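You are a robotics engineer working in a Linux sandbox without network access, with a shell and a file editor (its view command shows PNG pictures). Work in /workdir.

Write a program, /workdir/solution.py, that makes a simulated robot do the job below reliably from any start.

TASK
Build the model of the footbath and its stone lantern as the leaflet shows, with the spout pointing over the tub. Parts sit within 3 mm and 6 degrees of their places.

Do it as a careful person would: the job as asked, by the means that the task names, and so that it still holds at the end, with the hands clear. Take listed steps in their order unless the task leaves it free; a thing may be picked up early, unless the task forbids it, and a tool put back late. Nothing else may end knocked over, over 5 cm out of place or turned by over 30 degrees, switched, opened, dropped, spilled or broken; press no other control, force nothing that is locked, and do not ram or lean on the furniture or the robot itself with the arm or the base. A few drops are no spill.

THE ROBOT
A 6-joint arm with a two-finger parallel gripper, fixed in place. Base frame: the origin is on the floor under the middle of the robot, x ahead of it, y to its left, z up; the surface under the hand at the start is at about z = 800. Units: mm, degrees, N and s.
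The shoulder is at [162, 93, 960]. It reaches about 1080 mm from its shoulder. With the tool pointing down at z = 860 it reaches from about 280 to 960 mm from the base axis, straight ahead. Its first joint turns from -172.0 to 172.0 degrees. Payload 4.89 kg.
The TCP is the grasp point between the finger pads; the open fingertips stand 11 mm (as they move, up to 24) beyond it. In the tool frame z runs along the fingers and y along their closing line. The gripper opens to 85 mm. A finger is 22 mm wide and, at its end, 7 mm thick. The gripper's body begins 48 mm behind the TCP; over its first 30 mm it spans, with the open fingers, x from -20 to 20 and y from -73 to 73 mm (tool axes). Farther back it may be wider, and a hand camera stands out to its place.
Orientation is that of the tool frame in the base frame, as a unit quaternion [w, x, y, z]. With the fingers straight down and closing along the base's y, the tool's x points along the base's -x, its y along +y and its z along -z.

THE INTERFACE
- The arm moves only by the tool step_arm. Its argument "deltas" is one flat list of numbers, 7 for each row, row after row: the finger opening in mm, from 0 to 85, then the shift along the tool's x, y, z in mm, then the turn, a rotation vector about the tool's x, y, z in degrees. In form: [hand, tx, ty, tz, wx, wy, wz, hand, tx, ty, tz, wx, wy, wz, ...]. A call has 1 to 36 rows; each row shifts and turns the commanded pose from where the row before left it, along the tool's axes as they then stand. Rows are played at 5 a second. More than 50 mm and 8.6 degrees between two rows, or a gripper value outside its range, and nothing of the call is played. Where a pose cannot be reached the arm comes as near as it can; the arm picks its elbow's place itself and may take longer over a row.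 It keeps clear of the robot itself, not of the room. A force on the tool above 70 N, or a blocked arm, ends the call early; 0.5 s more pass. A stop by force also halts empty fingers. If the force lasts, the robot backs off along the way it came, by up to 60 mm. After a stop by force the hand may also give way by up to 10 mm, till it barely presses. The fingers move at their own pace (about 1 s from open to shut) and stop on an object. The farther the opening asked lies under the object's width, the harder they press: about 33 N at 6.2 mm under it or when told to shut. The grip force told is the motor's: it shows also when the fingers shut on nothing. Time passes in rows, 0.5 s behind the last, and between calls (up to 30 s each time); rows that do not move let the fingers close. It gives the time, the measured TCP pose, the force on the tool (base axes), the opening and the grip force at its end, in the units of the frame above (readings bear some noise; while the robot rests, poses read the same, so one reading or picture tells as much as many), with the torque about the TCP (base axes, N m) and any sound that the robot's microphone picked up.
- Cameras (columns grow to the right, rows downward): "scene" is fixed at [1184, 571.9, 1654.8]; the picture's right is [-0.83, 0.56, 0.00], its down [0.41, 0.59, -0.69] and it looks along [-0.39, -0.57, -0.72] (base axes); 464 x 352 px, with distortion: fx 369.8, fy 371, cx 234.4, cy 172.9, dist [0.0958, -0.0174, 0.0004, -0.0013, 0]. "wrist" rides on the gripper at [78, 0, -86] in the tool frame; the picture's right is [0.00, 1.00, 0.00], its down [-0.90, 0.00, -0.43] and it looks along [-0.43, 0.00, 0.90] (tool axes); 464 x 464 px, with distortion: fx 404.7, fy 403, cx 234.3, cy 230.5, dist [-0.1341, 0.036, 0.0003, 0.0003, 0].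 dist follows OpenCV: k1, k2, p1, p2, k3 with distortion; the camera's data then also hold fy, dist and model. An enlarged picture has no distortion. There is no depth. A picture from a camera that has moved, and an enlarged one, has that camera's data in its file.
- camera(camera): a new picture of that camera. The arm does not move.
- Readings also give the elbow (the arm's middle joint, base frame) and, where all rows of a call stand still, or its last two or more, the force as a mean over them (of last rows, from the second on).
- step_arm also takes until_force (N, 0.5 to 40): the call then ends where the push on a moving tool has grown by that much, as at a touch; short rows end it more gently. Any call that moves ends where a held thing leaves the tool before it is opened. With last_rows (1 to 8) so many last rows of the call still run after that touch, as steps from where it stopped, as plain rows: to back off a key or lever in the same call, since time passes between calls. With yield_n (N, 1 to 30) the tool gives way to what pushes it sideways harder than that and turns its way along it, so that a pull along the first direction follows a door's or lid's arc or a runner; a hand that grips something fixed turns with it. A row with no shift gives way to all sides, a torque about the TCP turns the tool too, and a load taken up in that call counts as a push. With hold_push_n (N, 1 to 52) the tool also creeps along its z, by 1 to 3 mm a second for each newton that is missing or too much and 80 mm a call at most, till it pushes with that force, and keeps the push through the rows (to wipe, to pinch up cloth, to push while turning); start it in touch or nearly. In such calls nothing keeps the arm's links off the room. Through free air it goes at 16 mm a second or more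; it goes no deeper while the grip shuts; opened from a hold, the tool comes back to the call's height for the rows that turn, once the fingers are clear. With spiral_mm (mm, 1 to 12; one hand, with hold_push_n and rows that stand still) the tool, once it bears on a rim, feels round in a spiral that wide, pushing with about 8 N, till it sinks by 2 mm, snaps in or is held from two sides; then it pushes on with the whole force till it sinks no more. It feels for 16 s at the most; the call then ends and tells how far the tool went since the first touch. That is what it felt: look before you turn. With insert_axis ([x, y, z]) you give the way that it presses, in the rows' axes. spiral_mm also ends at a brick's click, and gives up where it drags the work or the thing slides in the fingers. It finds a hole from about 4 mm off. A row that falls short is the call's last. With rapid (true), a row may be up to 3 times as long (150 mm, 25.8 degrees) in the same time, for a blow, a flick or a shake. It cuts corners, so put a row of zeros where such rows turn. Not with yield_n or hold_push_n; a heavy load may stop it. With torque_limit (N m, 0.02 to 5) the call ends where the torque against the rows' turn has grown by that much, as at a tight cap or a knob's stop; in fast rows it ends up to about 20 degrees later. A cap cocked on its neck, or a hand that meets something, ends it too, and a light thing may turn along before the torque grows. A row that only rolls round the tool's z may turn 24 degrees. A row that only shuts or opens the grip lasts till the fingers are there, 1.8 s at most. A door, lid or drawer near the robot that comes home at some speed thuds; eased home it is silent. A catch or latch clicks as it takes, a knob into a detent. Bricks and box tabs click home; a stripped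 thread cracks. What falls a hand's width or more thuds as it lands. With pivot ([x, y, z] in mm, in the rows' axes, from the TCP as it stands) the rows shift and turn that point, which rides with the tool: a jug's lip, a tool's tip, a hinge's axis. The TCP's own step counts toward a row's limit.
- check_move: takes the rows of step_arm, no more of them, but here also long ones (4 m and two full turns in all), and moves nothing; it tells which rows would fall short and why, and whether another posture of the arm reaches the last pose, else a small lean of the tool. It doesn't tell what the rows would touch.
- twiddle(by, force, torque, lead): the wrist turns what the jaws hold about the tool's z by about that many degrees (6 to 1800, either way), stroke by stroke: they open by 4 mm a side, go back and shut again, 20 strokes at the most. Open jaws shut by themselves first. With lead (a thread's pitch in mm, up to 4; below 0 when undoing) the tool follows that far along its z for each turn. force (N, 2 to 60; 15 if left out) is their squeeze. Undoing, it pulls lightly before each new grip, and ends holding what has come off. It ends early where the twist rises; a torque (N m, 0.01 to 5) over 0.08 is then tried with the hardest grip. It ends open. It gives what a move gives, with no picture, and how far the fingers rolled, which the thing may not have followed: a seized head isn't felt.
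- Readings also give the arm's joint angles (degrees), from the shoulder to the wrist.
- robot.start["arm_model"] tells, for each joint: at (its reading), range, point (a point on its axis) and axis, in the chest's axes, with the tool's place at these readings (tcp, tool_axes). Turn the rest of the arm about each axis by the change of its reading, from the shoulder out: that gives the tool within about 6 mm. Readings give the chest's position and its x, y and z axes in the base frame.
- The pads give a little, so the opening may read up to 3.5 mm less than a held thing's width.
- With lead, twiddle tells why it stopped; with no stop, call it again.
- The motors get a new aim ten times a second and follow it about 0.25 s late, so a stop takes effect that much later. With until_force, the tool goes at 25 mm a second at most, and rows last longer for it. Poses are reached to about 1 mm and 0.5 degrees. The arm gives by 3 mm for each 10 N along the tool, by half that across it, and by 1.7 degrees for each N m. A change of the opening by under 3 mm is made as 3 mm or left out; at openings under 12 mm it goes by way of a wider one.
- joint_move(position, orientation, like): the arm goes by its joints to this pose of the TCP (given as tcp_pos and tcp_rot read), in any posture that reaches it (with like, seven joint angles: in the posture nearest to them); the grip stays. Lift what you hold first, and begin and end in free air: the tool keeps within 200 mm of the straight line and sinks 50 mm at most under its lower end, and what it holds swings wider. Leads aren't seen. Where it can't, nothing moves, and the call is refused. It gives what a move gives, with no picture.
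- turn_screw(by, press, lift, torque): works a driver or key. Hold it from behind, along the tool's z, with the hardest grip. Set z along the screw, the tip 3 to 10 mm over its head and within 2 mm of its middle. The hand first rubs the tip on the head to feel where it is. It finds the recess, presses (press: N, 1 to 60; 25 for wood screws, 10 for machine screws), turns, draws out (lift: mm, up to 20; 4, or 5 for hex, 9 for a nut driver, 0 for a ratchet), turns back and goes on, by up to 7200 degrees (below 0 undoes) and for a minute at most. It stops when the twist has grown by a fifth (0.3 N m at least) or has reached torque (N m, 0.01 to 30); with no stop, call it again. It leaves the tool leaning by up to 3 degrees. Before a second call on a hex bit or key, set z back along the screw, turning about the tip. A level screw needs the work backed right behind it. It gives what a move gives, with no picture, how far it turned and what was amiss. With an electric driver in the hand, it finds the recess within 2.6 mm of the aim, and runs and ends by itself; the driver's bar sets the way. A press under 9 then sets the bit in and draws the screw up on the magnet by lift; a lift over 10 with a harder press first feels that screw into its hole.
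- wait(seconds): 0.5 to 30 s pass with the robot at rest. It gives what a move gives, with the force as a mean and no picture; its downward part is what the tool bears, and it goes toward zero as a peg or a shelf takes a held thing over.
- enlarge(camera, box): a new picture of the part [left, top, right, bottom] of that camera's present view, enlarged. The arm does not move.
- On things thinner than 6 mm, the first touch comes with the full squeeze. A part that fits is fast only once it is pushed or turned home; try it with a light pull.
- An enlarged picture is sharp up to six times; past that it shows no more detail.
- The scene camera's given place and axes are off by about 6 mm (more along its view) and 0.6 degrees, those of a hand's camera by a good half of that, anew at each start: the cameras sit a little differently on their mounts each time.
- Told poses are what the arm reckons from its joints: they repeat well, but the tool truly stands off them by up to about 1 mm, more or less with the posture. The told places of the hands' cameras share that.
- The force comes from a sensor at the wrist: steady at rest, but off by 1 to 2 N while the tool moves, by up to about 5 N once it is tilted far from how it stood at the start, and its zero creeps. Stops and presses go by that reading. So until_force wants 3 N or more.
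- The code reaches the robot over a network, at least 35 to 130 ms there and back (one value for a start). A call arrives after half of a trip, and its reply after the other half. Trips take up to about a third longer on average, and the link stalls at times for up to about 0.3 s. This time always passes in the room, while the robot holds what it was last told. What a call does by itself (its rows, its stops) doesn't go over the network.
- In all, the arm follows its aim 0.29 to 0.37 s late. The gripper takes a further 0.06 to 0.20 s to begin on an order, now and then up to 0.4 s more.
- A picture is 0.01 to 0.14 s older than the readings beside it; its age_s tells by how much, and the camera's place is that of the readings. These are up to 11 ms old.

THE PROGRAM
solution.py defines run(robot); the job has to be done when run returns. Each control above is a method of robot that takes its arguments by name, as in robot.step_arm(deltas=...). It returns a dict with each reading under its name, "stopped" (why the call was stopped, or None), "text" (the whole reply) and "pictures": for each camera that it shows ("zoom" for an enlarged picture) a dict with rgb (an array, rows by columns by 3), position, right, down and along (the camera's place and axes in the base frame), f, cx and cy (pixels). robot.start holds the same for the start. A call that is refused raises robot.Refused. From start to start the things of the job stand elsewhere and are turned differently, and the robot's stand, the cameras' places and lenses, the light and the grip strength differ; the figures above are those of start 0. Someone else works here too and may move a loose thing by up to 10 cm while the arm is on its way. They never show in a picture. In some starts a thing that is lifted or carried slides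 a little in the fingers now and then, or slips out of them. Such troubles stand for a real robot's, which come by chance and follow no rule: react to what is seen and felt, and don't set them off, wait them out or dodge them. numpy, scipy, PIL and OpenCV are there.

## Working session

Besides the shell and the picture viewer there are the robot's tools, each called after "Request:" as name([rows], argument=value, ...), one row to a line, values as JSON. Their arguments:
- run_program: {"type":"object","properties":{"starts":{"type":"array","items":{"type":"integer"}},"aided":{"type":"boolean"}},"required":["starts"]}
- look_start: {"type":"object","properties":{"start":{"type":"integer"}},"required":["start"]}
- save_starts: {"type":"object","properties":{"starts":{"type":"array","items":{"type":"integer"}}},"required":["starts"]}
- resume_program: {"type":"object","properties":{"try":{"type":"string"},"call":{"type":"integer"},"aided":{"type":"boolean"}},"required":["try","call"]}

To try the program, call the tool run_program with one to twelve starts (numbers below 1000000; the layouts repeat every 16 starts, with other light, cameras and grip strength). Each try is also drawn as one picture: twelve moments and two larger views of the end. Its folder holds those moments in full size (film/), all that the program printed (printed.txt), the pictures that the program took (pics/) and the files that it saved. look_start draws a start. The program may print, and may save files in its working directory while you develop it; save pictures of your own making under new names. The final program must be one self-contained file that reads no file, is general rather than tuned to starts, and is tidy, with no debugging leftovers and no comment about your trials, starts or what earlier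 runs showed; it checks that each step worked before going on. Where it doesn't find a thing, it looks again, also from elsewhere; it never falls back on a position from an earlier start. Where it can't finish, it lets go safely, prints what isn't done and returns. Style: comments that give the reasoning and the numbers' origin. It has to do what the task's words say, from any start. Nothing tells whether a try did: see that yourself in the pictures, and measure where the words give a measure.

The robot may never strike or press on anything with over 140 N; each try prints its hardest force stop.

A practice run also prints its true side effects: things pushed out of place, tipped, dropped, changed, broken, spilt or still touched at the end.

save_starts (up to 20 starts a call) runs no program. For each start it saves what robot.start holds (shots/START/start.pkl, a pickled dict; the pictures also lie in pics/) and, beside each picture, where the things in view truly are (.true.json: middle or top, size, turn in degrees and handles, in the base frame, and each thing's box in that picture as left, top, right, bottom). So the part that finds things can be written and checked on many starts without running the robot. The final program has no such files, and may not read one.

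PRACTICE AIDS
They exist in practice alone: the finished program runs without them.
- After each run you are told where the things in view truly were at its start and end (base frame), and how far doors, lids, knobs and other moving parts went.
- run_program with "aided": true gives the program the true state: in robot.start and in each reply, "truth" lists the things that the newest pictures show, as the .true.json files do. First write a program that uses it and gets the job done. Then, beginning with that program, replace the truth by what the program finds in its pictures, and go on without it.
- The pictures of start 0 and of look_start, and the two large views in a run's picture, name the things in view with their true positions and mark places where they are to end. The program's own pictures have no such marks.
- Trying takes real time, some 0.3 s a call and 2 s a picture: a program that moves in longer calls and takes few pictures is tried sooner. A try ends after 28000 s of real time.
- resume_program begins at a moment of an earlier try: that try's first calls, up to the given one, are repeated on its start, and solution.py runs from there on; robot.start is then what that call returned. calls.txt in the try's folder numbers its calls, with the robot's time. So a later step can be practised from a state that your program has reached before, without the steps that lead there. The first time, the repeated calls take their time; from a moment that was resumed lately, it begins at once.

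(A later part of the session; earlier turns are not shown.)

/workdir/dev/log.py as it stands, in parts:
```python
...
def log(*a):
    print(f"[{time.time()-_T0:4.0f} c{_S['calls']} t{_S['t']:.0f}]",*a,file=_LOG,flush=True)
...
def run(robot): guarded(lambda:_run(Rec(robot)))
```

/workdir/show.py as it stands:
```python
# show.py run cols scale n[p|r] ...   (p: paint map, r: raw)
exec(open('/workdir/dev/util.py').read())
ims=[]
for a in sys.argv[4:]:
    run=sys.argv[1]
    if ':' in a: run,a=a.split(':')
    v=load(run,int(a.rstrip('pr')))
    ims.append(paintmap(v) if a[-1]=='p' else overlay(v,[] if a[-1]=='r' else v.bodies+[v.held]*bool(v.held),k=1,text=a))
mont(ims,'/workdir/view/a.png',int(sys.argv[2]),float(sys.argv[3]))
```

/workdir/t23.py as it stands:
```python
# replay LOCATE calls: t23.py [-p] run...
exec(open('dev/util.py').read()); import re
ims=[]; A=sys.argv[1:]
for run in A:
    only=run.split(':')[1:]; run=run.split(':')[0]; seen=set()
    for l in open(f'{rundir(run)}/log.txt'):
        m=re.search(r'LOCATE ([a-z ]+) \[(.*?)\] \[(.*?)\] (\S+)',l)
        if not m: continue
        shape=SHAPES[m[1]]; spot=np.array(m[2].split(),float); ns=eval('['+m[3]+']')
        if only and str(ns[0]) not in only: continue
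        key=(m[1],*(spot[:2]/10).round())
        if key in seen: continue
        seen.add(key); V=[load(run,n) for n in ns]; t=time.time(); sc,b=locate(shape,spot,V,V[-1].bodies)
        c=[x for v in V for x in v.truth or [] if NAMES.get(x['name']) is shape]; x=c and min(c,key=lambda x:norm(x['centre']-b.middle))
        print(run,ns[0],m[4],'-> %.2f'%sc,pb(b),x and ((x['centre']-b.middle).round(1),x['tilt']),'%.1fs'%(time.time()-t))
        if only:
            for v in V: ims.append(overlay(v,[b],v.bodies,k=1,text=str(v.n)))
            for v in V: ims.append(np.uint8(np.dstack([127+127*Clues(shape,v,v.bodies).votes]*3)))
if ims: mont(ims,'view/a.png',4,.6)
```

Request:
run_program(starts=[5,12,13,14], aided=true)

```text
start 5: the program ran to its end; ended at 161 s after 108 calls; force stops 0; side effects: none; picture: runs/029_start5/film.png
truly, at the start (base frame, mm): model tub middle [758.0, -20.0, 808.0], turned -136.0 degrees; model bench middle [708.0, -416.0, 813.0], turned 36.0 degrees; model bench middle [355.0, -422.0, 813.0], turned 59.0 degrees; model post middle [770.0, -191.0, 855.0], turned -135.0 degrees; model post middle [735.0, -226.0, 855.0], turned -135.0 degrees; model post middle [700.0, -261.0, 855.0], turned -135.0 degrees; model post middle [664.0, -297.0, 855.0], turned -135.0 degrees; bamboo spout middle [468.0, -347.0, 820.0], turned -104.0 degrees; short beam middle [244.0, -583.0, 805.0], turned -130.0 degrees; white gable middle [721.0, -177.0, 833.0], turned -135.0 degrees; short beam middle [386.0, -689.0, 805.0], turned 160.0 degrees; white gable middle [650.0, -247.0, 833.0], turned -135.0 degrees; long beam middle [198.0, -515.0, 805.0], turned 38.0 degrees; long beam middle [98.0, -690.0, 805.0], turned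 -132.0 degrees; long beam middle [165.0, -754.0, 805.0], turned -134.0 degrees; model roof middle [284.0, -884.0, 827.0], turned -24.0 degrees
truly, at the end (base frame, mm): model tub middle [505.0, -489.0, 826.0], turned -133.0 degrees; model bench middle [708.0, -416.0, 813.0], turned 36.0 degrees; model bench middle [355.0, -422.0, 813.0], turned 59.0 degrees; model post middle [735.0, -226.0, 855.0], turned -135.0 degrees; model post middle [700.0, -261.0, 855.0], turned -135.0 degrees; model post middle [664.0, -297.0, 855.0], turned -135.0 degrees; bamboo spout middle [468.0, -347.0, 820.0], turned -104.0 degrees; short beam middle [244.0, -583.0, 805.0], turned -130.0 degrees; white gable middle [721.0, -177.0, 833.0], turned -135.0 degrees; short beam middle [386.0, -689.0, 805.0], turned 160.0 degrees; white gable middle [650.0, -247.0, 833.0], turned -135.0 degrees; long beam middle [198.0, -515.0, 805.0], turned 38.0 degrees; long beam middle [98.0, -690.0, 805.0], turned -132.0 degrees; long beam middle [165.0, -754.0, 805.0], turned -134.0 degrees; model roof middle [284.0, -884.0, 827.0], turned -24.0 degrees; steam vent middle [637.0, -130.0, 819.0], turned -156.0 degrees
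Stopped, as the arm was stopped on its way (out of reach). Not set: tub, spout, bench, bench, post, post, post, post, short beam, short beam, long beam, long beam, gable, gable, long beam, roof, steam vent, stone pillar, light box, stone hat
0:c83 Bumped('the arm was stopped on its way (out of reach)') | 0:c85 Bumped('the arm was stopped on its way (out of reach)') | 0:c87 Bumped('the arm was stopped on its way (out of reach)') | 0:c89 Bumped('the arm was stopped on its way (out of reach)') | 0:c91 Bumped('the arm was stopped on its way (out of reach)') | 0:c93 Bumped('the arm was stopped on its way (out of reach)') | 0:c95 Bumped('the arm was stopped on its way (out of reach)') | 0:c97 Bumped('the arm was stopped on its way (out of

start 12: the program ran to its end; ended at 354 s after 190 calls; force stops 0; side effects: none; picture: runs/029_start12/film.png
truly, at the start (base frame, mm): model tub middle [793.0, -236.0, 808.0], turned 56.0 degrees; model bench middle [871.0, -191.0, 813.0], turned -93.0 degrees; model bench middle [853.0, -71.0, 813.0], turned 19.0 degrees; model post middle [730.0, -479.0, 855.0], turned 87.0 degrees; model post middle [733.0, -429.0, 855.0], turned 87.0 degrees; model post middle [735.0, -379.0, 855.0], turned 87.0 degrees; model post middle [738.0, -329.0, 855.0], turned 87.0 degrees; bamboo spout middle [760.0, -597.0, 820.0], turned -28.0 degrees; short beam middle [844.0, 15.0, 805.0], turned -8.0 degrees; white gable middle [776.0, -457.0, 833.0], turned 87.0 degrees; short beam middle [671.0, 157.0, 805.0], turned 25.0 degrees; white gable middle [782.0, -357.0, 833.0], turned 87.0 degrees; long beam middle [853.0, 296.0, 805.0], turned -86.0 degrees; long beam middle [700.0, 287.0, 805.0], turned 83.0 degrees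; long beam middle [789.0, 318.0, 805.0], turned 84.0 degrees; model roof middle [552.0, 334.0, 827.0], turned 116.0 degrees
truly, at the end (base frame, mm): model tub middle [676.0, -62.0, 820.0], turned 90.0 degrees; model bench middle [871.0, -191.0, 813.0], turned -93.0 degrees; model bench middle [853.0, -71.0, 813.0], turned 19.0 degrees; model post middle [727.0, -489.0, 856.0], turned 87.0 degrees; model post middle [732.0, -429.0, 855.0], turned 84.0 degrees; model post middle [735.0, -379.0, 855.0], turned 87.0 degrees; model post middle [738.0, -329.0, 855.0], turned 87.0 degrees; bamboo spout middle [751.0, -469.0, 835.0], turned 169.0 degrees; short beam middle [844.0, 15.0, 805.0], turned -8.0 degrees; white gable middle [776.0, -457.0, 833.0], turned 87.0 degrees; short beam middle [671.0, 157.0, 805.0], turned 25.0 degrees; white gable middle [782.0, -357.0, 833.0], turned 87.0 degrees; long beam middle [853.0, 296.0, 805.0], turned -86.0 degrees; long beam middle [700.0, 287.0, 805.0], turned 83.0 degrees; long beam middle [789.0, 318.0, 805.0], turned 84.0 degrees; model roof middle [552.0, 334.0, 827.0], turned 116.0 degrees
Stopped, as the hand cannot get at the spout. Not set: spout, bench, bench, post, post, post, post, short beam, short beam, long beam, long beam, gable, gable, long beam, roof, steam vent, stone pillar, light box, stone hat
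1:c189 shove False spout [ 750.4 -468.7  833.2] yaw -155.6 tilt 90

start 13: the program ran to its end; ended at 3788 s after 2093 calls; force stops 0; side effects: none; picture: runs/029_start13/film.png
truly, at the start (base frame, mm): model tub middle [909.0, 115.0, 808.0], turned 86.0 degrees; model bench middle [897.0, -185.0, 813.0], turned -2.0 degrees; model bench middle [620.0, -41.0, 813.0], turned 106.0 degrees; model post middle [744.0, -435.0, 855.0], turned 92.0 degrees; model post middle [742.0, -385.0, 855.0], turned 92.0 degrees; model post middle [740.0, -335.0, 855.0], turned 92.0 degrees; model post middle [738.0, -285.0, 855.0], turned 92.0 degrees; bamboo spout middle [723.0, -524.0, 820.0], turned 120.0 degrees; short beam middle [816.0, 149.0, 805.0], turned 87.0 degrees; white gable middle [788.0, -408.0, 833.0], turned 92.0 degrees; short beam middle [870.0, -40.0, 805.0], turned -88.0 degrees; white gable middle [784.0, -308.0, 833.0], turned 92.0 degrees; long beam middle [772.0, 379.0, 805.0], turned 90.0 degrees; long beam middle [881.0, 360.0, 805.0], turned 55.0 degrees; long beam middle [805.0, 335.0, 805.0], turned 90.0 degrees; model roof middle [625.0, 343.0, 827.0], turned 100.0 degrees
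truly, at the end (base frame, mm): model tub middle [725.0, -62.0, 820.0], turned 90.0 degrees; model bench middle [691.0, -62.0, 825.0], turned -91.0 degrees; model bench middle [759.0, -62.0, 825.0], turned 90.0 degrees; model post middle [767.0, -120.0, 855.0], turned 90.0 degrees; model post middle [767.0, -4.0, 855.0], turned 90.0 degrees; model post middle [683.0, -120.0, 855.0], turned 90.0 degrees; model post middle [683.0, -4.0, 855.0], turned 90.0 degrees; bamboo spout middle [725.0, -102.0, 828.0], turned 90.0 degrees; short beam middle [725.0, -4.0, 885.0], turned 180.0 degrees; white gable middle [726.0, -5.0, 906.0], turned 0.0 degrees; short beam middle [725.0, -120.0, 885.0], turned 180.0 degrees; white gable middle [725.0, -120.0, 906.0], turned -179.0 degrees; long beam middle [683.0, -62.0, 896.0], turned 90.0 degrees; long beam middle [767.0, -62.0, 896.0], turned 90.0 degrees; long beam middle [719.0, -63.0, 927.0], turned -84.0 degrees; model roof middle [604.0, -84.0, 829.0], turned -89.0 degrees
Stopped, as it was not found. Not set: roof, steam vent, stone pillar, light box, stone hat
3:c167 shove True bench [603.4 -74.1 813.4] yaw 97.7 tilt 179 | 3:c182 shove True bench [608.7 -41.9 813.2] yaw 100.1 tilt 180 | 3:c197 shove True bench [597.  -18.7 813. ] yaw 99.5 tilt 179 | 3:c208 slide -242.0 | 3:c223 shove True bench [594.2  15.6 813. ] yaw 95.5 tilt 180 | 3:c234 slide -272.0 | 3:c252 park bench [660.8 119.3 835. ] yaw -90.0 tilt 90 | 11:c555 Trouble('there is no clear way') | 11:c556 park long beam [840.7  38.9 805.5] yaw 90.0 tilt 0 | 13:c621 shove True gable [ 732.4 -223

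start 14: the program ran to its end; ended at 304 s after 161 calls; force stops 0; side effects: none; picture: runs/029_start14/film.png
truly, at the start (base frame, mm): model tub middle [779.0, -80.0, 808.0], turned 51.0 degrees; model bench middle [772.0, -213.0, 813.0], turned 121.0 degrees; model bench middle [599.0, -257.0, 813.0], turned 40.0 degrees; model post middle [732.0, -447.0, 855.0], turned 95.0 degrees; model post middle [727.0, -397.0, 855.0], turned 95.0 degrees; model post middle [722.0, -347.0, 855.0], turned 95.0 degrees; model post middle [718.0, -297.0, 855.0], turned 95.0 degrees; bamboo spout middle [669.0, -230.0, 820.0], turned 103.0 degrees; short beam middle [686.0, 154.0, 805.0], turned -88.0 degrees; white gable middle [774.0, -418.0, 833.0], turned 95.0 degrees; short beam middle [786.0, 127.0, 805.0], turned 89.0 degrees; white gable middle [765.0, -318.0, 833.0], turned 95.0 degrees; long beam middle [795.0, 324.0, 805.0], turned -98.0 degrees; long beam middle [738.0, 341.0, 805.0], turned 91.0 degrees; long beam middle [690.0, 365.0, 805.0], turned 88.0 degrees; model roof middle [562.0, 357.0, 827.0], turned -119.0 degrees
truly, at the end (base frame, mm): model tub middle [650.0, -63.0, 826.0], turned 83.0 degrees; model bench middle [772.0, -213.0, 813.0], turned 121.0 degrees; model bench middle [599.0, -257.0, 813.0], turned 40.0 degrees; model post middle [732.0, -447.0, 855.0], turned 95.0 degrees; model post middle [727.0, -397.0, 855.0], turned 95.0 degrees; model post middle [722.0, -347.0, 855.0], turned 95.0 degrees; model post middle [718.0, -297.0, 855.0], turned 95.0 degrees; bamboo spout middle [669.0, -230.0, 820.0], turned 103.0 degrees; short beam middle [686.0, 154.0, 805.0], turned -88.0 degrees; white gable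 middle [774.0, -418.0, 833.0], turned 95.0 degrees; short beam middle [786.0, 127.0, 805.0], turned 89.0 degrees; white gable middle [765.0, -318.0, 833.0], turned 95.0 degrees; long beam middle [795.0, 324.0, 805.0], turned -98.0 degrees; long beam middle [738.0, 341.0, 805.0], turned 91.0 degrees; long beam middle [690.0, 365.0, 805.0], turned 88.0 degrees; model roof middle [562.0, 357.0, 827.0], turned -119.0 degrees
Stopped, as the hand cannot get at the tub. Not set: tub, spout, bench, bench, post, post, post, post, short beam, short beam, long beam, long beam, gable, gable, long beam, roof, steam vent, stone pillar, light box, stone hat
0:c160 shove False tub [ 790.4 -290.2  807.5] yaw 4.9 tilt 179
```

```bash
cd /workdir
cat > ev.sh <<'E'
#!/bin/sh
# ev.sh run [from] [count]
grep "LOCATE\|DEVDROP\|EVENT\|SITS.*False\|SHORT\|Error" /workdir/runs/$1/log.txt | grep -v "'dev'" | sed 's/^\[ *[0-9]* //; s/ t[0-9]*\]//; s/, [0-9]*, [0-9]*, [0-9]*\]/]/; s/  */ /g; s/TRUE off/T/' | cut -c1-${4:-170} | tail -n +${2:-1} | head -${3:-30}
E
chmod +x ev.sh; ./ev.sh 029_start5 1 4 400; echo; ./ev.sh 029_start14; echo; ./ev.sh 029_start12; echo; ./ev.sh 029_start13 1 70
```

```text
c59 DEVDROP tub [ -1.13 -18.62 111.59]
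c72 LOCATE tub [ 552. -291. 802.] [36] 0.36 tub [ 596.1 -266. 819.8] yaw -29.0 tilt 93 T [ -91.1 -223. 6.2] tilt 0 (mine 93) 2.4s
c80 LOCATE tub [ 352. -704. 802.] [40] 0.35 tub [ 355.6 -699.4 822.2] yaw -18.8 tilt 95 T [149.4 210.4 3.8] tilt 0 (mine 95) 2.5s
c83 SHORT ['tcp_pos: [166.7, -410.4, 939.9]', 'tcp_rot: [0.214, 0.949, -0.125, 0.196]', 'joint angles: [-110.6, -15.4, 0.0, 147.8, 153.0, 62.7, 89.5]', "out of reach, approached as far as the arm can: row 4 (row 4: the arm would meet the robot's body; short by 15.0 mm and 5.0 degrees)"]

c67 DEVDROP tub [ -3.57 -26.14 130.6 ]
c80 LOCATE tub [ 732. -293. 818.] [40] 0.57 tub [ 736.6 -316.4 817.6] yaw 96.5 tilt 176 T [-86.6 253.4 8.4] tilt 0 (mine 176) 2.5s
c88 LOCATE tub [ 515. -276. 802.] [44] 0.30 tub [ 534.1 -277.2 841.7] yaw -6.1 tilt 89 T [115.9 214.2 -15.7] tilt 0 (mine 89) 2.4s
c96 LOCATE tub [ 777. -388. 818.] [48] 0.41 tub [ 775.2 -400.6 829.8] yaw 93.1 tilt 90 T [-125.2 337.6 -3.8] tilt 0 (mine 90) 2.5s
c104 LOCATE tub [ 670. -220. 802.] [52] 0.51 tub [ 732.9 -297.8 817.3] yaw -175.1 tilt 170 T [-82.9 234.8 8.7] tilt 0 (mine 170) 2.4s
c112 LOCATE tub [ 563. -410. 802.] [56] 0.21 tub [ 551.4 -470.9 818.3] yaw 84.9 tilt 8 T [ 98.6 407.9 7.7] tilt 0 (mine 8) 2.3s
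c120 LOCATE tub [ 790. -211. 802.] [60] 0.41 tub [ 742.9 -281. 838.8] yaw 83.3 tilt 89 T [-92.9 218. -12.8] tilt 0 (mine 89) 2.3s
c128 LOCATE tub [ 740. -427. 818.] [64] 0.38 tub [ 738.7 -434.3 833.3] yaw 100.7 tilt 86 T [-88.7 371.3 -7.3] tilt 0 (mine 86) 2.2s
c136 LOCATE tub [ 813. -248. 802.] [68] 0.46 tub [ 793.2 -289. 810.5] yaw -172.0 tilt 175 T [-143.2 226. 15.5] tilt 0 (mine 175) 2.2s
c144 LOCATE tub [ 434. -323. 802.] [72] 0.33 tub [ 522.6 -281.6 842.6] yaw 25.5 tilt 91 T [127.4 218.6 -16.6] tilt 0 (mine 91) 2.3s
c152 LOCATE tub [ 776. -294. 818.] [76] 0.59 tub [ 788.9 -287.8 812.4] yaw 5.4 tilt 175 T [-138.9 224.8 13.6] tilt 0 (mine 175) 2.2s
c160 LOCATE tub [ 863. -265. 802.] [80] 0.70 tub [ 790.4 -290.2 807.5] yaw 4.9 tilt 179 T [-140.4 227.2 18.5] tilt 0 (mine 179) 2.4s
c160 EVENT shove False tub [ 790.4 -290.2 807.5] yaw 4.9 tilt 179

c67 DEVDROP tub [-69.31 -47.24 130.5 ]
c80 LOCATE tub [ 896. -211. 802.] [40] 0.31 tub [ 885.8 -226.5 822.7] yaw 90.6 tilt 89 T [-161.8 94.5 3.3] tilt 0 (mine 89) 2.5s
c88 LOCATE tub [ 596. -314. 802.] [44] 0.30 tub [ 521.1 -392.9 837.1] yaw 155.2 tilt 90 T [202.9 260.9 -11.1] tilt 0 (mine 90) 2.4s
c96 LOCATE tub [ 619. -229. 802.] [48] 0.45 tub [ 707.8 -143.2 816.1] yaw 174.3 tilt 177 T [16.2 11.2 9.9] tilt 0 (mine 177) 2.3s
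c104 LOCATE tub [ 514. -377. 802.] [52] 0.26 tub [ 504.7 -388.1 838.3] yaw 131.4 tilt 87 T [219.3 256.1 -12.3] tilt 0 (mine 87) 2.2s
c112 LOCATE tub [ 761. -350. 818.] [56] 0.60 tub [ 754. -347.2 819.8] yaw 86.7 tilt 175 T [-30. 215.2 6.2] tilt 0 (mine 175) 2.1s
c120 LOCATE tub [ 837. -296. 802.] [60] 0.53 tub [ 810.1 -329.3 811.6] yaw -0.8 tilt 178 T [-86.1 197.3 14.4] tilt 0 (mine 178) 2.1s
c128 LOCATE tub [ 767. -434. 818.] [64] 0.48 tub [ 758.7 -348.2 818.6] yaw 72.8 tilt 177 T [-34.7 216.2 7.4] tilt 0 (mine 177) 2.2s
c136 LOCATE tub [593. -51. 802.] [68] 0.53 tub [ 716.5 -127.6 828.7] yaw 90.6 tilt 166 T [ 7.5 -4.4 -2.7] tilt 0 (mine 166) 2.1s
c144 LOCATE tub [ 870. -140. 802.] [72] 0.32 tub [ 759.1 -125.2 863.2] yaw -84.5 tilt 127 T [-35.1 -6.8 -37.2] tilt 0 (mine 127) 2.2s
c152 LOCATE tub [ 591. -113. 802.] [76] 0.66 tub [ 720.4 -126.6 826.5] yaw -103.1 tilt 0 T [ 3.6 -5.4 -0.5] tilt 0 (mine 0) 2.4s
c177 DEVDROP spout [-408.04 -50.07 169.29]
c189 LOCATE spout [ 752. -468. 818.] [89] 0.82 spout [ 750.4 -468.7 833.2] yaw -155.6 tilt 90 T [ 0.6 -0.3 1.8] tilt 90 (mine 90) 2.3s
c189 EVENT shove False spout [ 750.4 -468.7 833.2] yaw -155.6 tilt 90

c58 DEVDROP tub [ 151.74 -156.64 129.96]
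c71 LOCATE tub [878. 105. 802.] [36] 0.84 tub [878.1 89.5 808.8] yaw 92.0 tilt 0 T [-0.1 -0.5 -0.8] tilt 0 (mine 0) 2.3s
c96 DEVDROP spout [-133.93 -0.04 170.54]
c108 LOCATE spout [ 724. -184. 802.] [49] 0.77 spout [ 725.2 -187.6 820.1] yaw 94.7 tilt 2 T [-0.2 0.6 -0.1] tilt 0 (mine 2) 2.2s
c133 DEVDROP bench [ 21.93 103.53 104.62]
c146 LOCATE bench [603. -73. 802.] [62] 0.85 bench [603.4 -74.1 813.4] yaw 97.7 tilt 179 T [ 0.6 -0.9 -1.4] tilt 180 (mine 179) 2.3s
c167 EVENT shove True bench [603.4 -74.1 813.4] yaw 97.7 tilt 179
c178 LOCATE bench [605. -39. 802.] [73] 0.87 bench [608.7 -41.9 813.2] yaw 100.1 tilt 180 T [ 0.3 -1.1 -1.2] tilt 180 (mine 180) 2.6s
c182 EVENT shove True bench [608.7 -41.9 813.2] yaw 100.1 tilt 180
c193 LOCATE bench [597. -17. 802.] [78] 0.84 bench [597. -18.7 813. ] yaw 99.5 tilt 179 T [ 0. -1.3 -1. ] tilt 180 (mine 179) 2.6s
c197 EVENT shove True bench [597. -18.7 813. ] yaw 99.5 tilt 179
c208 LOCATE bench [596. 15. 802.] [83] 0.79 bench [594.2 15.6 813. ] yaw 95.5 tilt 180 T [ 0.8 -0.6 -1. ] tilt 180 (mine 180) 2.4s
c208 EVENT slide -242.0
c223 EVENT shove True bench [594.2 15.6 813. ] yaw 95.5 tilt 180
c234 LOCATE bench [570. 11. 802.] [90] 0.87 bench [571.1 11.4 812.8] yaw -72.6 tilt 180 T [-0.1 -1.4 -0.8] tilt 180 (mine 180) 2.9s
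c234 EVENT slide -272.0
c252 EVENT park bench [660.8 119.3 835. ] yaw -90.0 tilt 90
c267 DEVDROP bench [135.3 50.29 130.01]
c280 LOCATE bench [671. 147. 802.] [103] 0.95 bench [671.2 142. 812.8] yaw -90.4 tilt 0 T [ 0.8 -1. 0.2] tilt 0 (mine 0) 2.6s
c305 DEVDROP post [-22.98 25.42 170.11]
c317 LOCATE post [ 757. -101. 818.] [116] 0.82 post [753.2 -98.1 844.4] yaw 145.0 tilt 90 T [-0.2 -0.9 -0.4] tilt 90 (mine 90) 2.5s
c359 DEVDROP post [-93.1 -32.7 130.07]
c372 LOCATE post [694. -64. 842.] [135] 0.82 post [ 756.8 -206.2 807.5] yaw -1.1 tilt 90 T [ 1.2 -0.8 -0.5] tilt 90 (mine 90) 2.2s
c397 DEVDROP post [-136.06 -37.43 130.42]
c410 LOCATE post [695. -64. 842.] [148] 0.21 post [719.1 -68.8 825. ] yaw 11.3 tilt 92 T [-36.1 -51.2 30. ] tilt 0 (mine 92) 2.6s
c418 LOCATE post [ 756. -197. 802.] [152] 0.86 post [ 761.7 -197.1 847. ] yaw 90.8 tilt 1 T [ 0.3 -0.9 0. ] tilt 0 (mine 1) 2.3s
c460 DEVDROP short beam [105.64 -27.23 148.44]
c473 LOCATE short beam [753. 44. 818.] [171] 0.94 short beam [753.1 44.9 824. ] yaw 151.9 tilt 180 T [-0.1 -0.9 -1. ] tilt 0 (mine 180) 2.4s
c498 DEVDROP long beam [302.85 -66.49 133.84]
c511 LOCATE long beam [807. 291. 802.] [184] 0.88 long beam [809.1 286.9 808.3] yaw 86.0 tilt 90 T [ 0.9 -0.9 -0.3] tilt 90 (mine 90) 2.2s
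c536 DEVDROP long beam [113.17 -68.35 158.68]
c548 LOCATE long beam [790. 37. 818.] [197] 0.90 long beam [790.9 35.2 823.7] yaw 82.9 tilt 0 T [ 0.1 -1.2 -0.7] tilt 180 (mine 0) 2.4s
c555 EVENT Trouble('there is no clear way')
c556 EVENT park long beam [840.7 38.9 805.5] yaw 90.0 tilt 0
c588 DEVDROP gable [-175.12 -45.51 169.49]
c600 LOCATE gable [ 726. -221. 802.] [214] 0.91 gable [ 732.4 -223.2 806.4] yaw 84.7 tilt 90 T [ 0.6 -0.8 -0.4] tilt 90 (mine 90) 2.6s
c621 EVENT shove True gable [ 732.4 -223.2 806.4] yaw 84.7 tilt 90
c632 LOCATE gable [ 696. -217. 802.] [225] 0.88 gable [ 702.6 -217. 806.4] yaw 95.9 tilt 90 T [ 0.4 -1. -0.4] tilt 90 (mine 90) 2.8s
c640 EVENT park gable [720.8 119.2 825.5] yaw 0.0 tilt 0
c656 DEVDROP gable [140.69 4.25 210.53]
c668 LOCATE gable [725. 95. 802.] [236] 0.96 gable [723. 96.1 813.7] yaw 7.1 tilt 65 T [-0. -1.1 -0.7] tilt 65 (mine 65) 2.6s
c675 EVENT park gable [720.9 139.2 806. ] yaw 60.0 tilt 90
c689 EVENT park gable [720.8 119.2 825.5] yaw 0.0 tilt 0
c720 EVENT park long beam [760.8 119.1 880. ] yaw -90.0 tilt 90
c735 DEVDROP long beam [191.37 -34.08 169.69]
c747 LOCATE long beam [756. 132. 802.] [261] 0.74 long beam [758.7 118. 880.4] yaw -129.0 tilt 90 T [ 79.3 1. -72.4] tilt 90 (mine 90) 2.1s
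c749 EVENT Trouble('it is no longer where it was')
c761 LOCATE long beam [840. 121. 802.] [267] 0.87 long beam [837.2 119.9 808.5] yaw 0.7 tilt 90 T [ 0.8 -0.9 -0.5] tilt 90 (mine 90) 2.4s
c765 EVENT shove True long beam [837.2 119.9 808.5] yaw 0.7 tilt 90
c776 LOCATE long beam [808. 116. 802.] [272] 0.88 long beam [810.6 115.1 808.7] yaw -1.0 tilt 90 T [ 0.4 -1.1 -0.7] tilt 90 (mine 90) 2.2s
c783 EVENT park long beam [840.7 38.9 880. ] yaw 180.0 tilt 90
c912 EVENT Trouble('it did not go into its joint')
c912 EVENT park roof [741. 179.1 826.2] yaw 180.0 tilt 0
c1024 EVENT Trouble('it did not go into its joint')
c1024 EVENT park roof [820.9 159. 826.2] yaw 150.0 tilt 0
c1136 EVENT Trouble('it did not go into its joint')
c1136 EVENT park roof [781.2 279. 826.2] yaw 90.0 tilt 0
c1248 EVENT Trouble('it did not go into its joint')
c1248 EVENT park roof [820.9 139. 826.2] yaw -30.0 tilt 0
c1361 EVENT Trouble('it did not go into its joint')
c1361 EVENT park roof [820.8 119. 826.2] yaw -30.0 tilt 0
c1379 LOCATE roof [803. 103. 802.] [412] 0.42 roof [813.5 115. 835.7] yaw 150.1 tilt 1 T [ 2.5 3. -0.7] tilt 8 (mine 1) 3.0s
c1387 LOCATE roof [732. -21. 818.] [416] 0.26 roof [758.3 58. 851.7] yaw 69.6 tilt 135 T [ 57.7 60. -16.7] tilt 8 (mine 135) 3.1s
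c1395 LOCATE roof [713. -17. 938.] [420] 0.31 roof [794.9 82.2 830.8] yaw 150.4 tilt 140 T [21.1 35.8 4.2] tilt 8 (mine 140) 3.1s
c1403 LOCATE roof [738. -95. 818.] [424] 0.17 roof [755.8 -12.5 842.5] yaw -90.2 tilt 138 T [ 60.2 130.5 -7.5] tilt 8 (mine 138) 3.8s
c1413 LOCATE roof [764. -51. 818.] [429] 0.23 roof [816.4 77.4 826.9] yaw -164.5 tilt 138 T [-0.4 40.6 8.1] tilt 8 (mine 138) 3.0s
c1423 LOCATE roof [843. 168. 802.] [434] 0.62 roof [816.8 121. 835.6] yaw -30.0 tilt 3 T [-0.8 -3. -0.6] tilt 8 (mine 3) 2.8s
c1433 LOCATE roof [766. 96. 802.] [439] 0.46 roof [815. 116.7 837.5] yaw -29.4 tilt 1 T [ 1. 1.3 -2.5] tilt 8 (mine 1) 3.0s
c1441 LOCATE roof [761. 19. 818.] [443] 0.37 roof [814.2 122.1 831.4] yaw 150.1 tilt 3 T [ 1.8 -4.1 3.6] tilt 8 (mine 3) 2.8s
c1449 LOCATE roof [681. -34. 818.] [447] 0.19 roof [712.4 -5.7 836.7] yaw -89.3 tilt 138 T [103.6 123.7 -1.7] tilt 8 (mine 138) 3.5s
```

```bash
cd /workdir && export OMP_NUM_THREADS=1 OPENBLAS_NUM_THREADS=1; awk '/c783 /{f=1} /c835 /{f=0} f' runs/029_start13/log.txt | sed 's/^\[ *[0-9]* //; s/ t[0-9]*\]//; s/  */ /g' | cut -c1-190 | head -34; grep SITS runs/029_start13/log.txt | cut -d']' -f2- | awk '{printf "%s; ", $0}' | sed 's/SITS v[0-9]*//g; s/TRUE off//g; s/tilt [0-9]* (mine [0-9]*)//g; s/  */ /g'
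```

```text
c783 took; opening 10.7 held vs grip [ 0.22 0. -0.41 0. 0.04 0. ]
c783 EVENT park long beam [840.7 38.9 880. ] yaw 180.0 tilt 90
c785 inhand v278 [ 0.47 -0.04 -0.4 -0.02 0.05 0.28] sup 1.00 TRUE off [ 0.8 -0.1 -0.2] tilt 90 (mine 90) 0.0s
c787 step_arm 14 {'until_force': 3} -> stopped in row 10: touch tcp [841. 58.2 888.6] F [0.4 1.4 1.7] op 10.7 
c787 lower 3: proud 5.3 off [0.28 0.45]
c790 track v279 1.00 long beam [839.9 39.1 880. ] yaw -178.4 tilt 90 moved [-0.8 0.22 -0.01] TRUE off [ 1.1 -0.1 0. ] tilt 90 (mine 90)
c790 STEP 14 long beam
c790 plan long beam [839.9 39.1 880. ] yaw -178.4 tilt 90 w 16.0 at [12.4 0. -6.9] lean [45, 45] cost 1.44 rolls [-3, 50] 0.1s
c790 plan long beam [839.9 39.1 880. ] yaw -178.4 tilt 90 w 16.0 at [12.4 0. -6.9] lean [45, 45] cost 1.44 rolls [-3, 50] 0.1s
c790 plan long beam [839.9 39.1 880. ] yaw -178.4 tilt 90 w 16.0 at [12.4 0. -6.9] lean [45, 45] cost 1.44 rolls [-3, 50] 0.1s
c792 track v280 0.97 long beam [841.2 39.4 880.1] yaw -142.9 tilt 90 moved [1.31 0.32 0.09] TRUE off [-0.2 -0.4 -0.1] tilt 90 (mine 90)
c792 plan long beam [841.2 39.4 880.1] yaw -142.9 tilt 90 w 16.0 at [12.4 0. -6.9] lean [45, 45] cost 1.44 rolls [-2, 50] 0.1s
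c794 step_arm 7 {'until_force': 5} -> - tcp [829. 39.5 892.3] F [-1.16 0.1 2.24] op 24.4 
c795 track v281 0.95 long beam [841. 39.9 880.1] yaw -125.1 tilt 90 moved [-0.22 0.45 0.01] TRUE off [ 0. -0.9 -0.1] tilt 90 (mine 90)
c797 took; opening 16.0 held vs grip [ 0.14 0. -0.39 -0. 0.28 -0. ]
c799 inhand v282 [ 0.64 0.01 -0.39 -0.02 0.33 0.21] sup 0.99 TRUE off [-0.1 -1. 0.3] tilt 0 (mine 180) 0.0s
c800 refine v283 base [-0.1 0.24 -0.03 -0. -0. 0.02] sup 0.69 0.1s
c802 inhand v284 [ 0.7 -0. -0.39 -0.02 0.33 0.23] sup 0.99 TRUE off [ 0. -1.6 0.3] tilt 0 (mine 180) 0.0s
c802 refine v284 base [ 0.04 0.18 -0.02 -0. -0. 0.01] sup 0.68 0.1s
c804 step_arm 12 {'until_force': 4} -> stopped in row 12: touch tcp [725.7 -73.5 938.8] F [-0.7 -2.2 2.6] op 16.0 
c804 lower 4: proud -0.3 off [ 0.51 -0.13]
c807 SITS v285 long beam True 0.96 TRUE off [ 0.8 -1.1 -0.5] tilt 0 (mine 180)
c807 STEP 15 roof
c807 plan roof [623.6 344.4 826.3] yaw 99.6 tilt 0 w 24.0 at [ 0. 0. 60.] lean [0, 0] cost 1.26 rolls [100, 73] 0.3s
c807 plan roof [623.6 344.4 826.3] yaw 99.6 tilt 0 w 24.0 at [ 0. 0. 60.] lean [0, 0] cost 1.26 rolls [100, 73] 0.2s
c807 plan roof [623.6 344.4 826.3] yaw 99.6 tilt 0 w 24.0 at [ 0. 0. 60.] lean [0, 0] cost 1.26 rolls [100, 73] 0.2s
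c809 track v286 0.89 roof [624.6 343.8 826.3] yaw 99.7 tilt 0 moved [ 0.93 -0.64 0.03] TRUE off [0.4 0.2 0.7] tilt 0 (mine 0)
c809 plan roof [624.6 343.8 826.3] yaw 99.7 tilt 0 w 24.0 at [ 0. 0. 60.] lean [0, 0] cost 1.26 rolls [100, 73] 0.2s
c811 step_arm 7 {'until_force': 5} -> - tcp [624.5 343.6 860.4] F [-0.12 -0.55 0.83] op 31.9 
c812 track v287 0.76 roof [624.5 343.5 826.4] yaw 99.7 tilt 0 moved [-0.06 -0.25 0.12] TRUE off [0.5 0.5 0.6] tilt 0 (mine 0)
c814 took; opening 23.9 held vs grip [-0.07 0. 0.24 0. 0.33 0. ]
c816 inhand v288 [ 0. -0.13 0.21 -0.05 0.33 0.19] sup 0.78 TRUE off [0.8 0.3 0.3] tilt 0 (mine 0) 0.4s
c817 refine v289 base [0. 0. 0. 0. 0. 0.] sup 0.00 0.1s
c819 inhand v290 [ 1.24 -0.25 -0.17 -0.11 -0.02 0.24] sup 0.86 TRUE off [ 1. -0.8 -0.1] tilt 0 (mine 1) 0.4s
 tub True 0.98 [ 0.6 -0.6 -0.5] ; spout True 0.97 [0.6 0.6 0.1] ; bench True 0.95 [ 0.7 -0.7 0.5] ; bench True 1.00 [ 0.5 -0.7 0.4] ; post True 0.93 [ 1.1 -0.4 0.2] ; post True 1.00 [-0.5 -0.7 0.3] ; post True 0.98 [ 0.6 -0.5 0.4] ; post True 0.97 [ 0.8 -1.2 0.4] ; short beam True 0.98 [-0.2 -0.8 -0.4] ; short beam True 0.98 [ 0.8 -0.6 -0.5] ; long beam True 0.99 [ 0.7 -0.6 -0.5] ; long beam True 0.99 [ 0.8 -0.5 -0.5] ; gable True 0.99 [-0.2 -0.7 0.5] ; gable True 1.00 [-0.1 -0.8 -0.5] ; long beam True 0.96 [ 0.8 -1.1 -0.5] ; 
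```

```bash
cd /workdir && export OMP_NUM_THREADS=1 OPENBLAS_NUM_THREADS=1; awk '/c819 /{f=1} /c835 /{f=0} f' runs/029_start13/log.txt | sed 's/^\[ *[0-9]* //; s/ t[0-9]*\]//; s/  */ /g' | cut -c1-150 | head -6;  awk '/c1361 /{f=1} /c1379 /{f=0} f' runs/029_start13/log.txt | sed 's/^\[ *[0-9]* //; s/ t[0-9]*\]//; s/  */ /g' | cut -c1-170 | head -8; python3 show.py 029_start13 4 0.7 289 290 434r 435r
```

```text
c819 inhand v290 [ 1.24 -0.25 -0.17 -0.11 -0.02 0.24] sup 0.86 TRUE off [ 1. -0.8 -0.1] tilt 0 (mine 1) 0.4s
c819 refine v290 base [0. 0. 0. 0. 0. 0.] sup 0.00 0.1s
c821 step_arm 11 {'until_force': 4} -> stopped in row 4: touch tcp [718.9 -67.4 963.1] F [ 0.5 -1. 1.5] op 23.9 
c821 lower 4: proud 9.3 off [0.7 0.76]
c824 inhand v291 [ 1.56 -0.16 -0.12 -0.18 -0.02 0.13] sup 0.75 TRUE off [ 0.6 -1.3 -0.1] tilt 1 (mine 0) 0.4s
c824 refine v291 base [0. 0. 0. 0. 0. 0.] sup 0.00 0.1s
c1361 EVENT Trouble('it did not go into its joint')
c1361 EVENT park roof [820.8 119. 826.2] yaw -30.0 tilt 0
c1363 inhand v409 [ 4.19 -0.06 3.65 0.1 4.02 -0.1 ] sup 0.62 TRUE off [-3. 5.5 -5.1] tilt 9 (mine 2) 0.4s
c1365 step_arm 17 {'until_force': 3} -> stopped in row 4: touch tcp [818.4 121.6 876.9] F [ 0.8 -0.5 1.9] op 24.8 
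c1365 lower 3: proud 18.0 off [0.98 0.72]
c1368 track v410 0.40 roof [814.2 124.5 826.3] yaw -29.9 tilt 0 moved [-6.67 5.55 0. ] TRUE off [ 1.8 -6.5 8.7] tilt 8 (mine 0)
c1368 STEP 15 roof
c1370 face [803. 122. 820.] 430 True roll -150.1 2.6s next v411 missing 1
```

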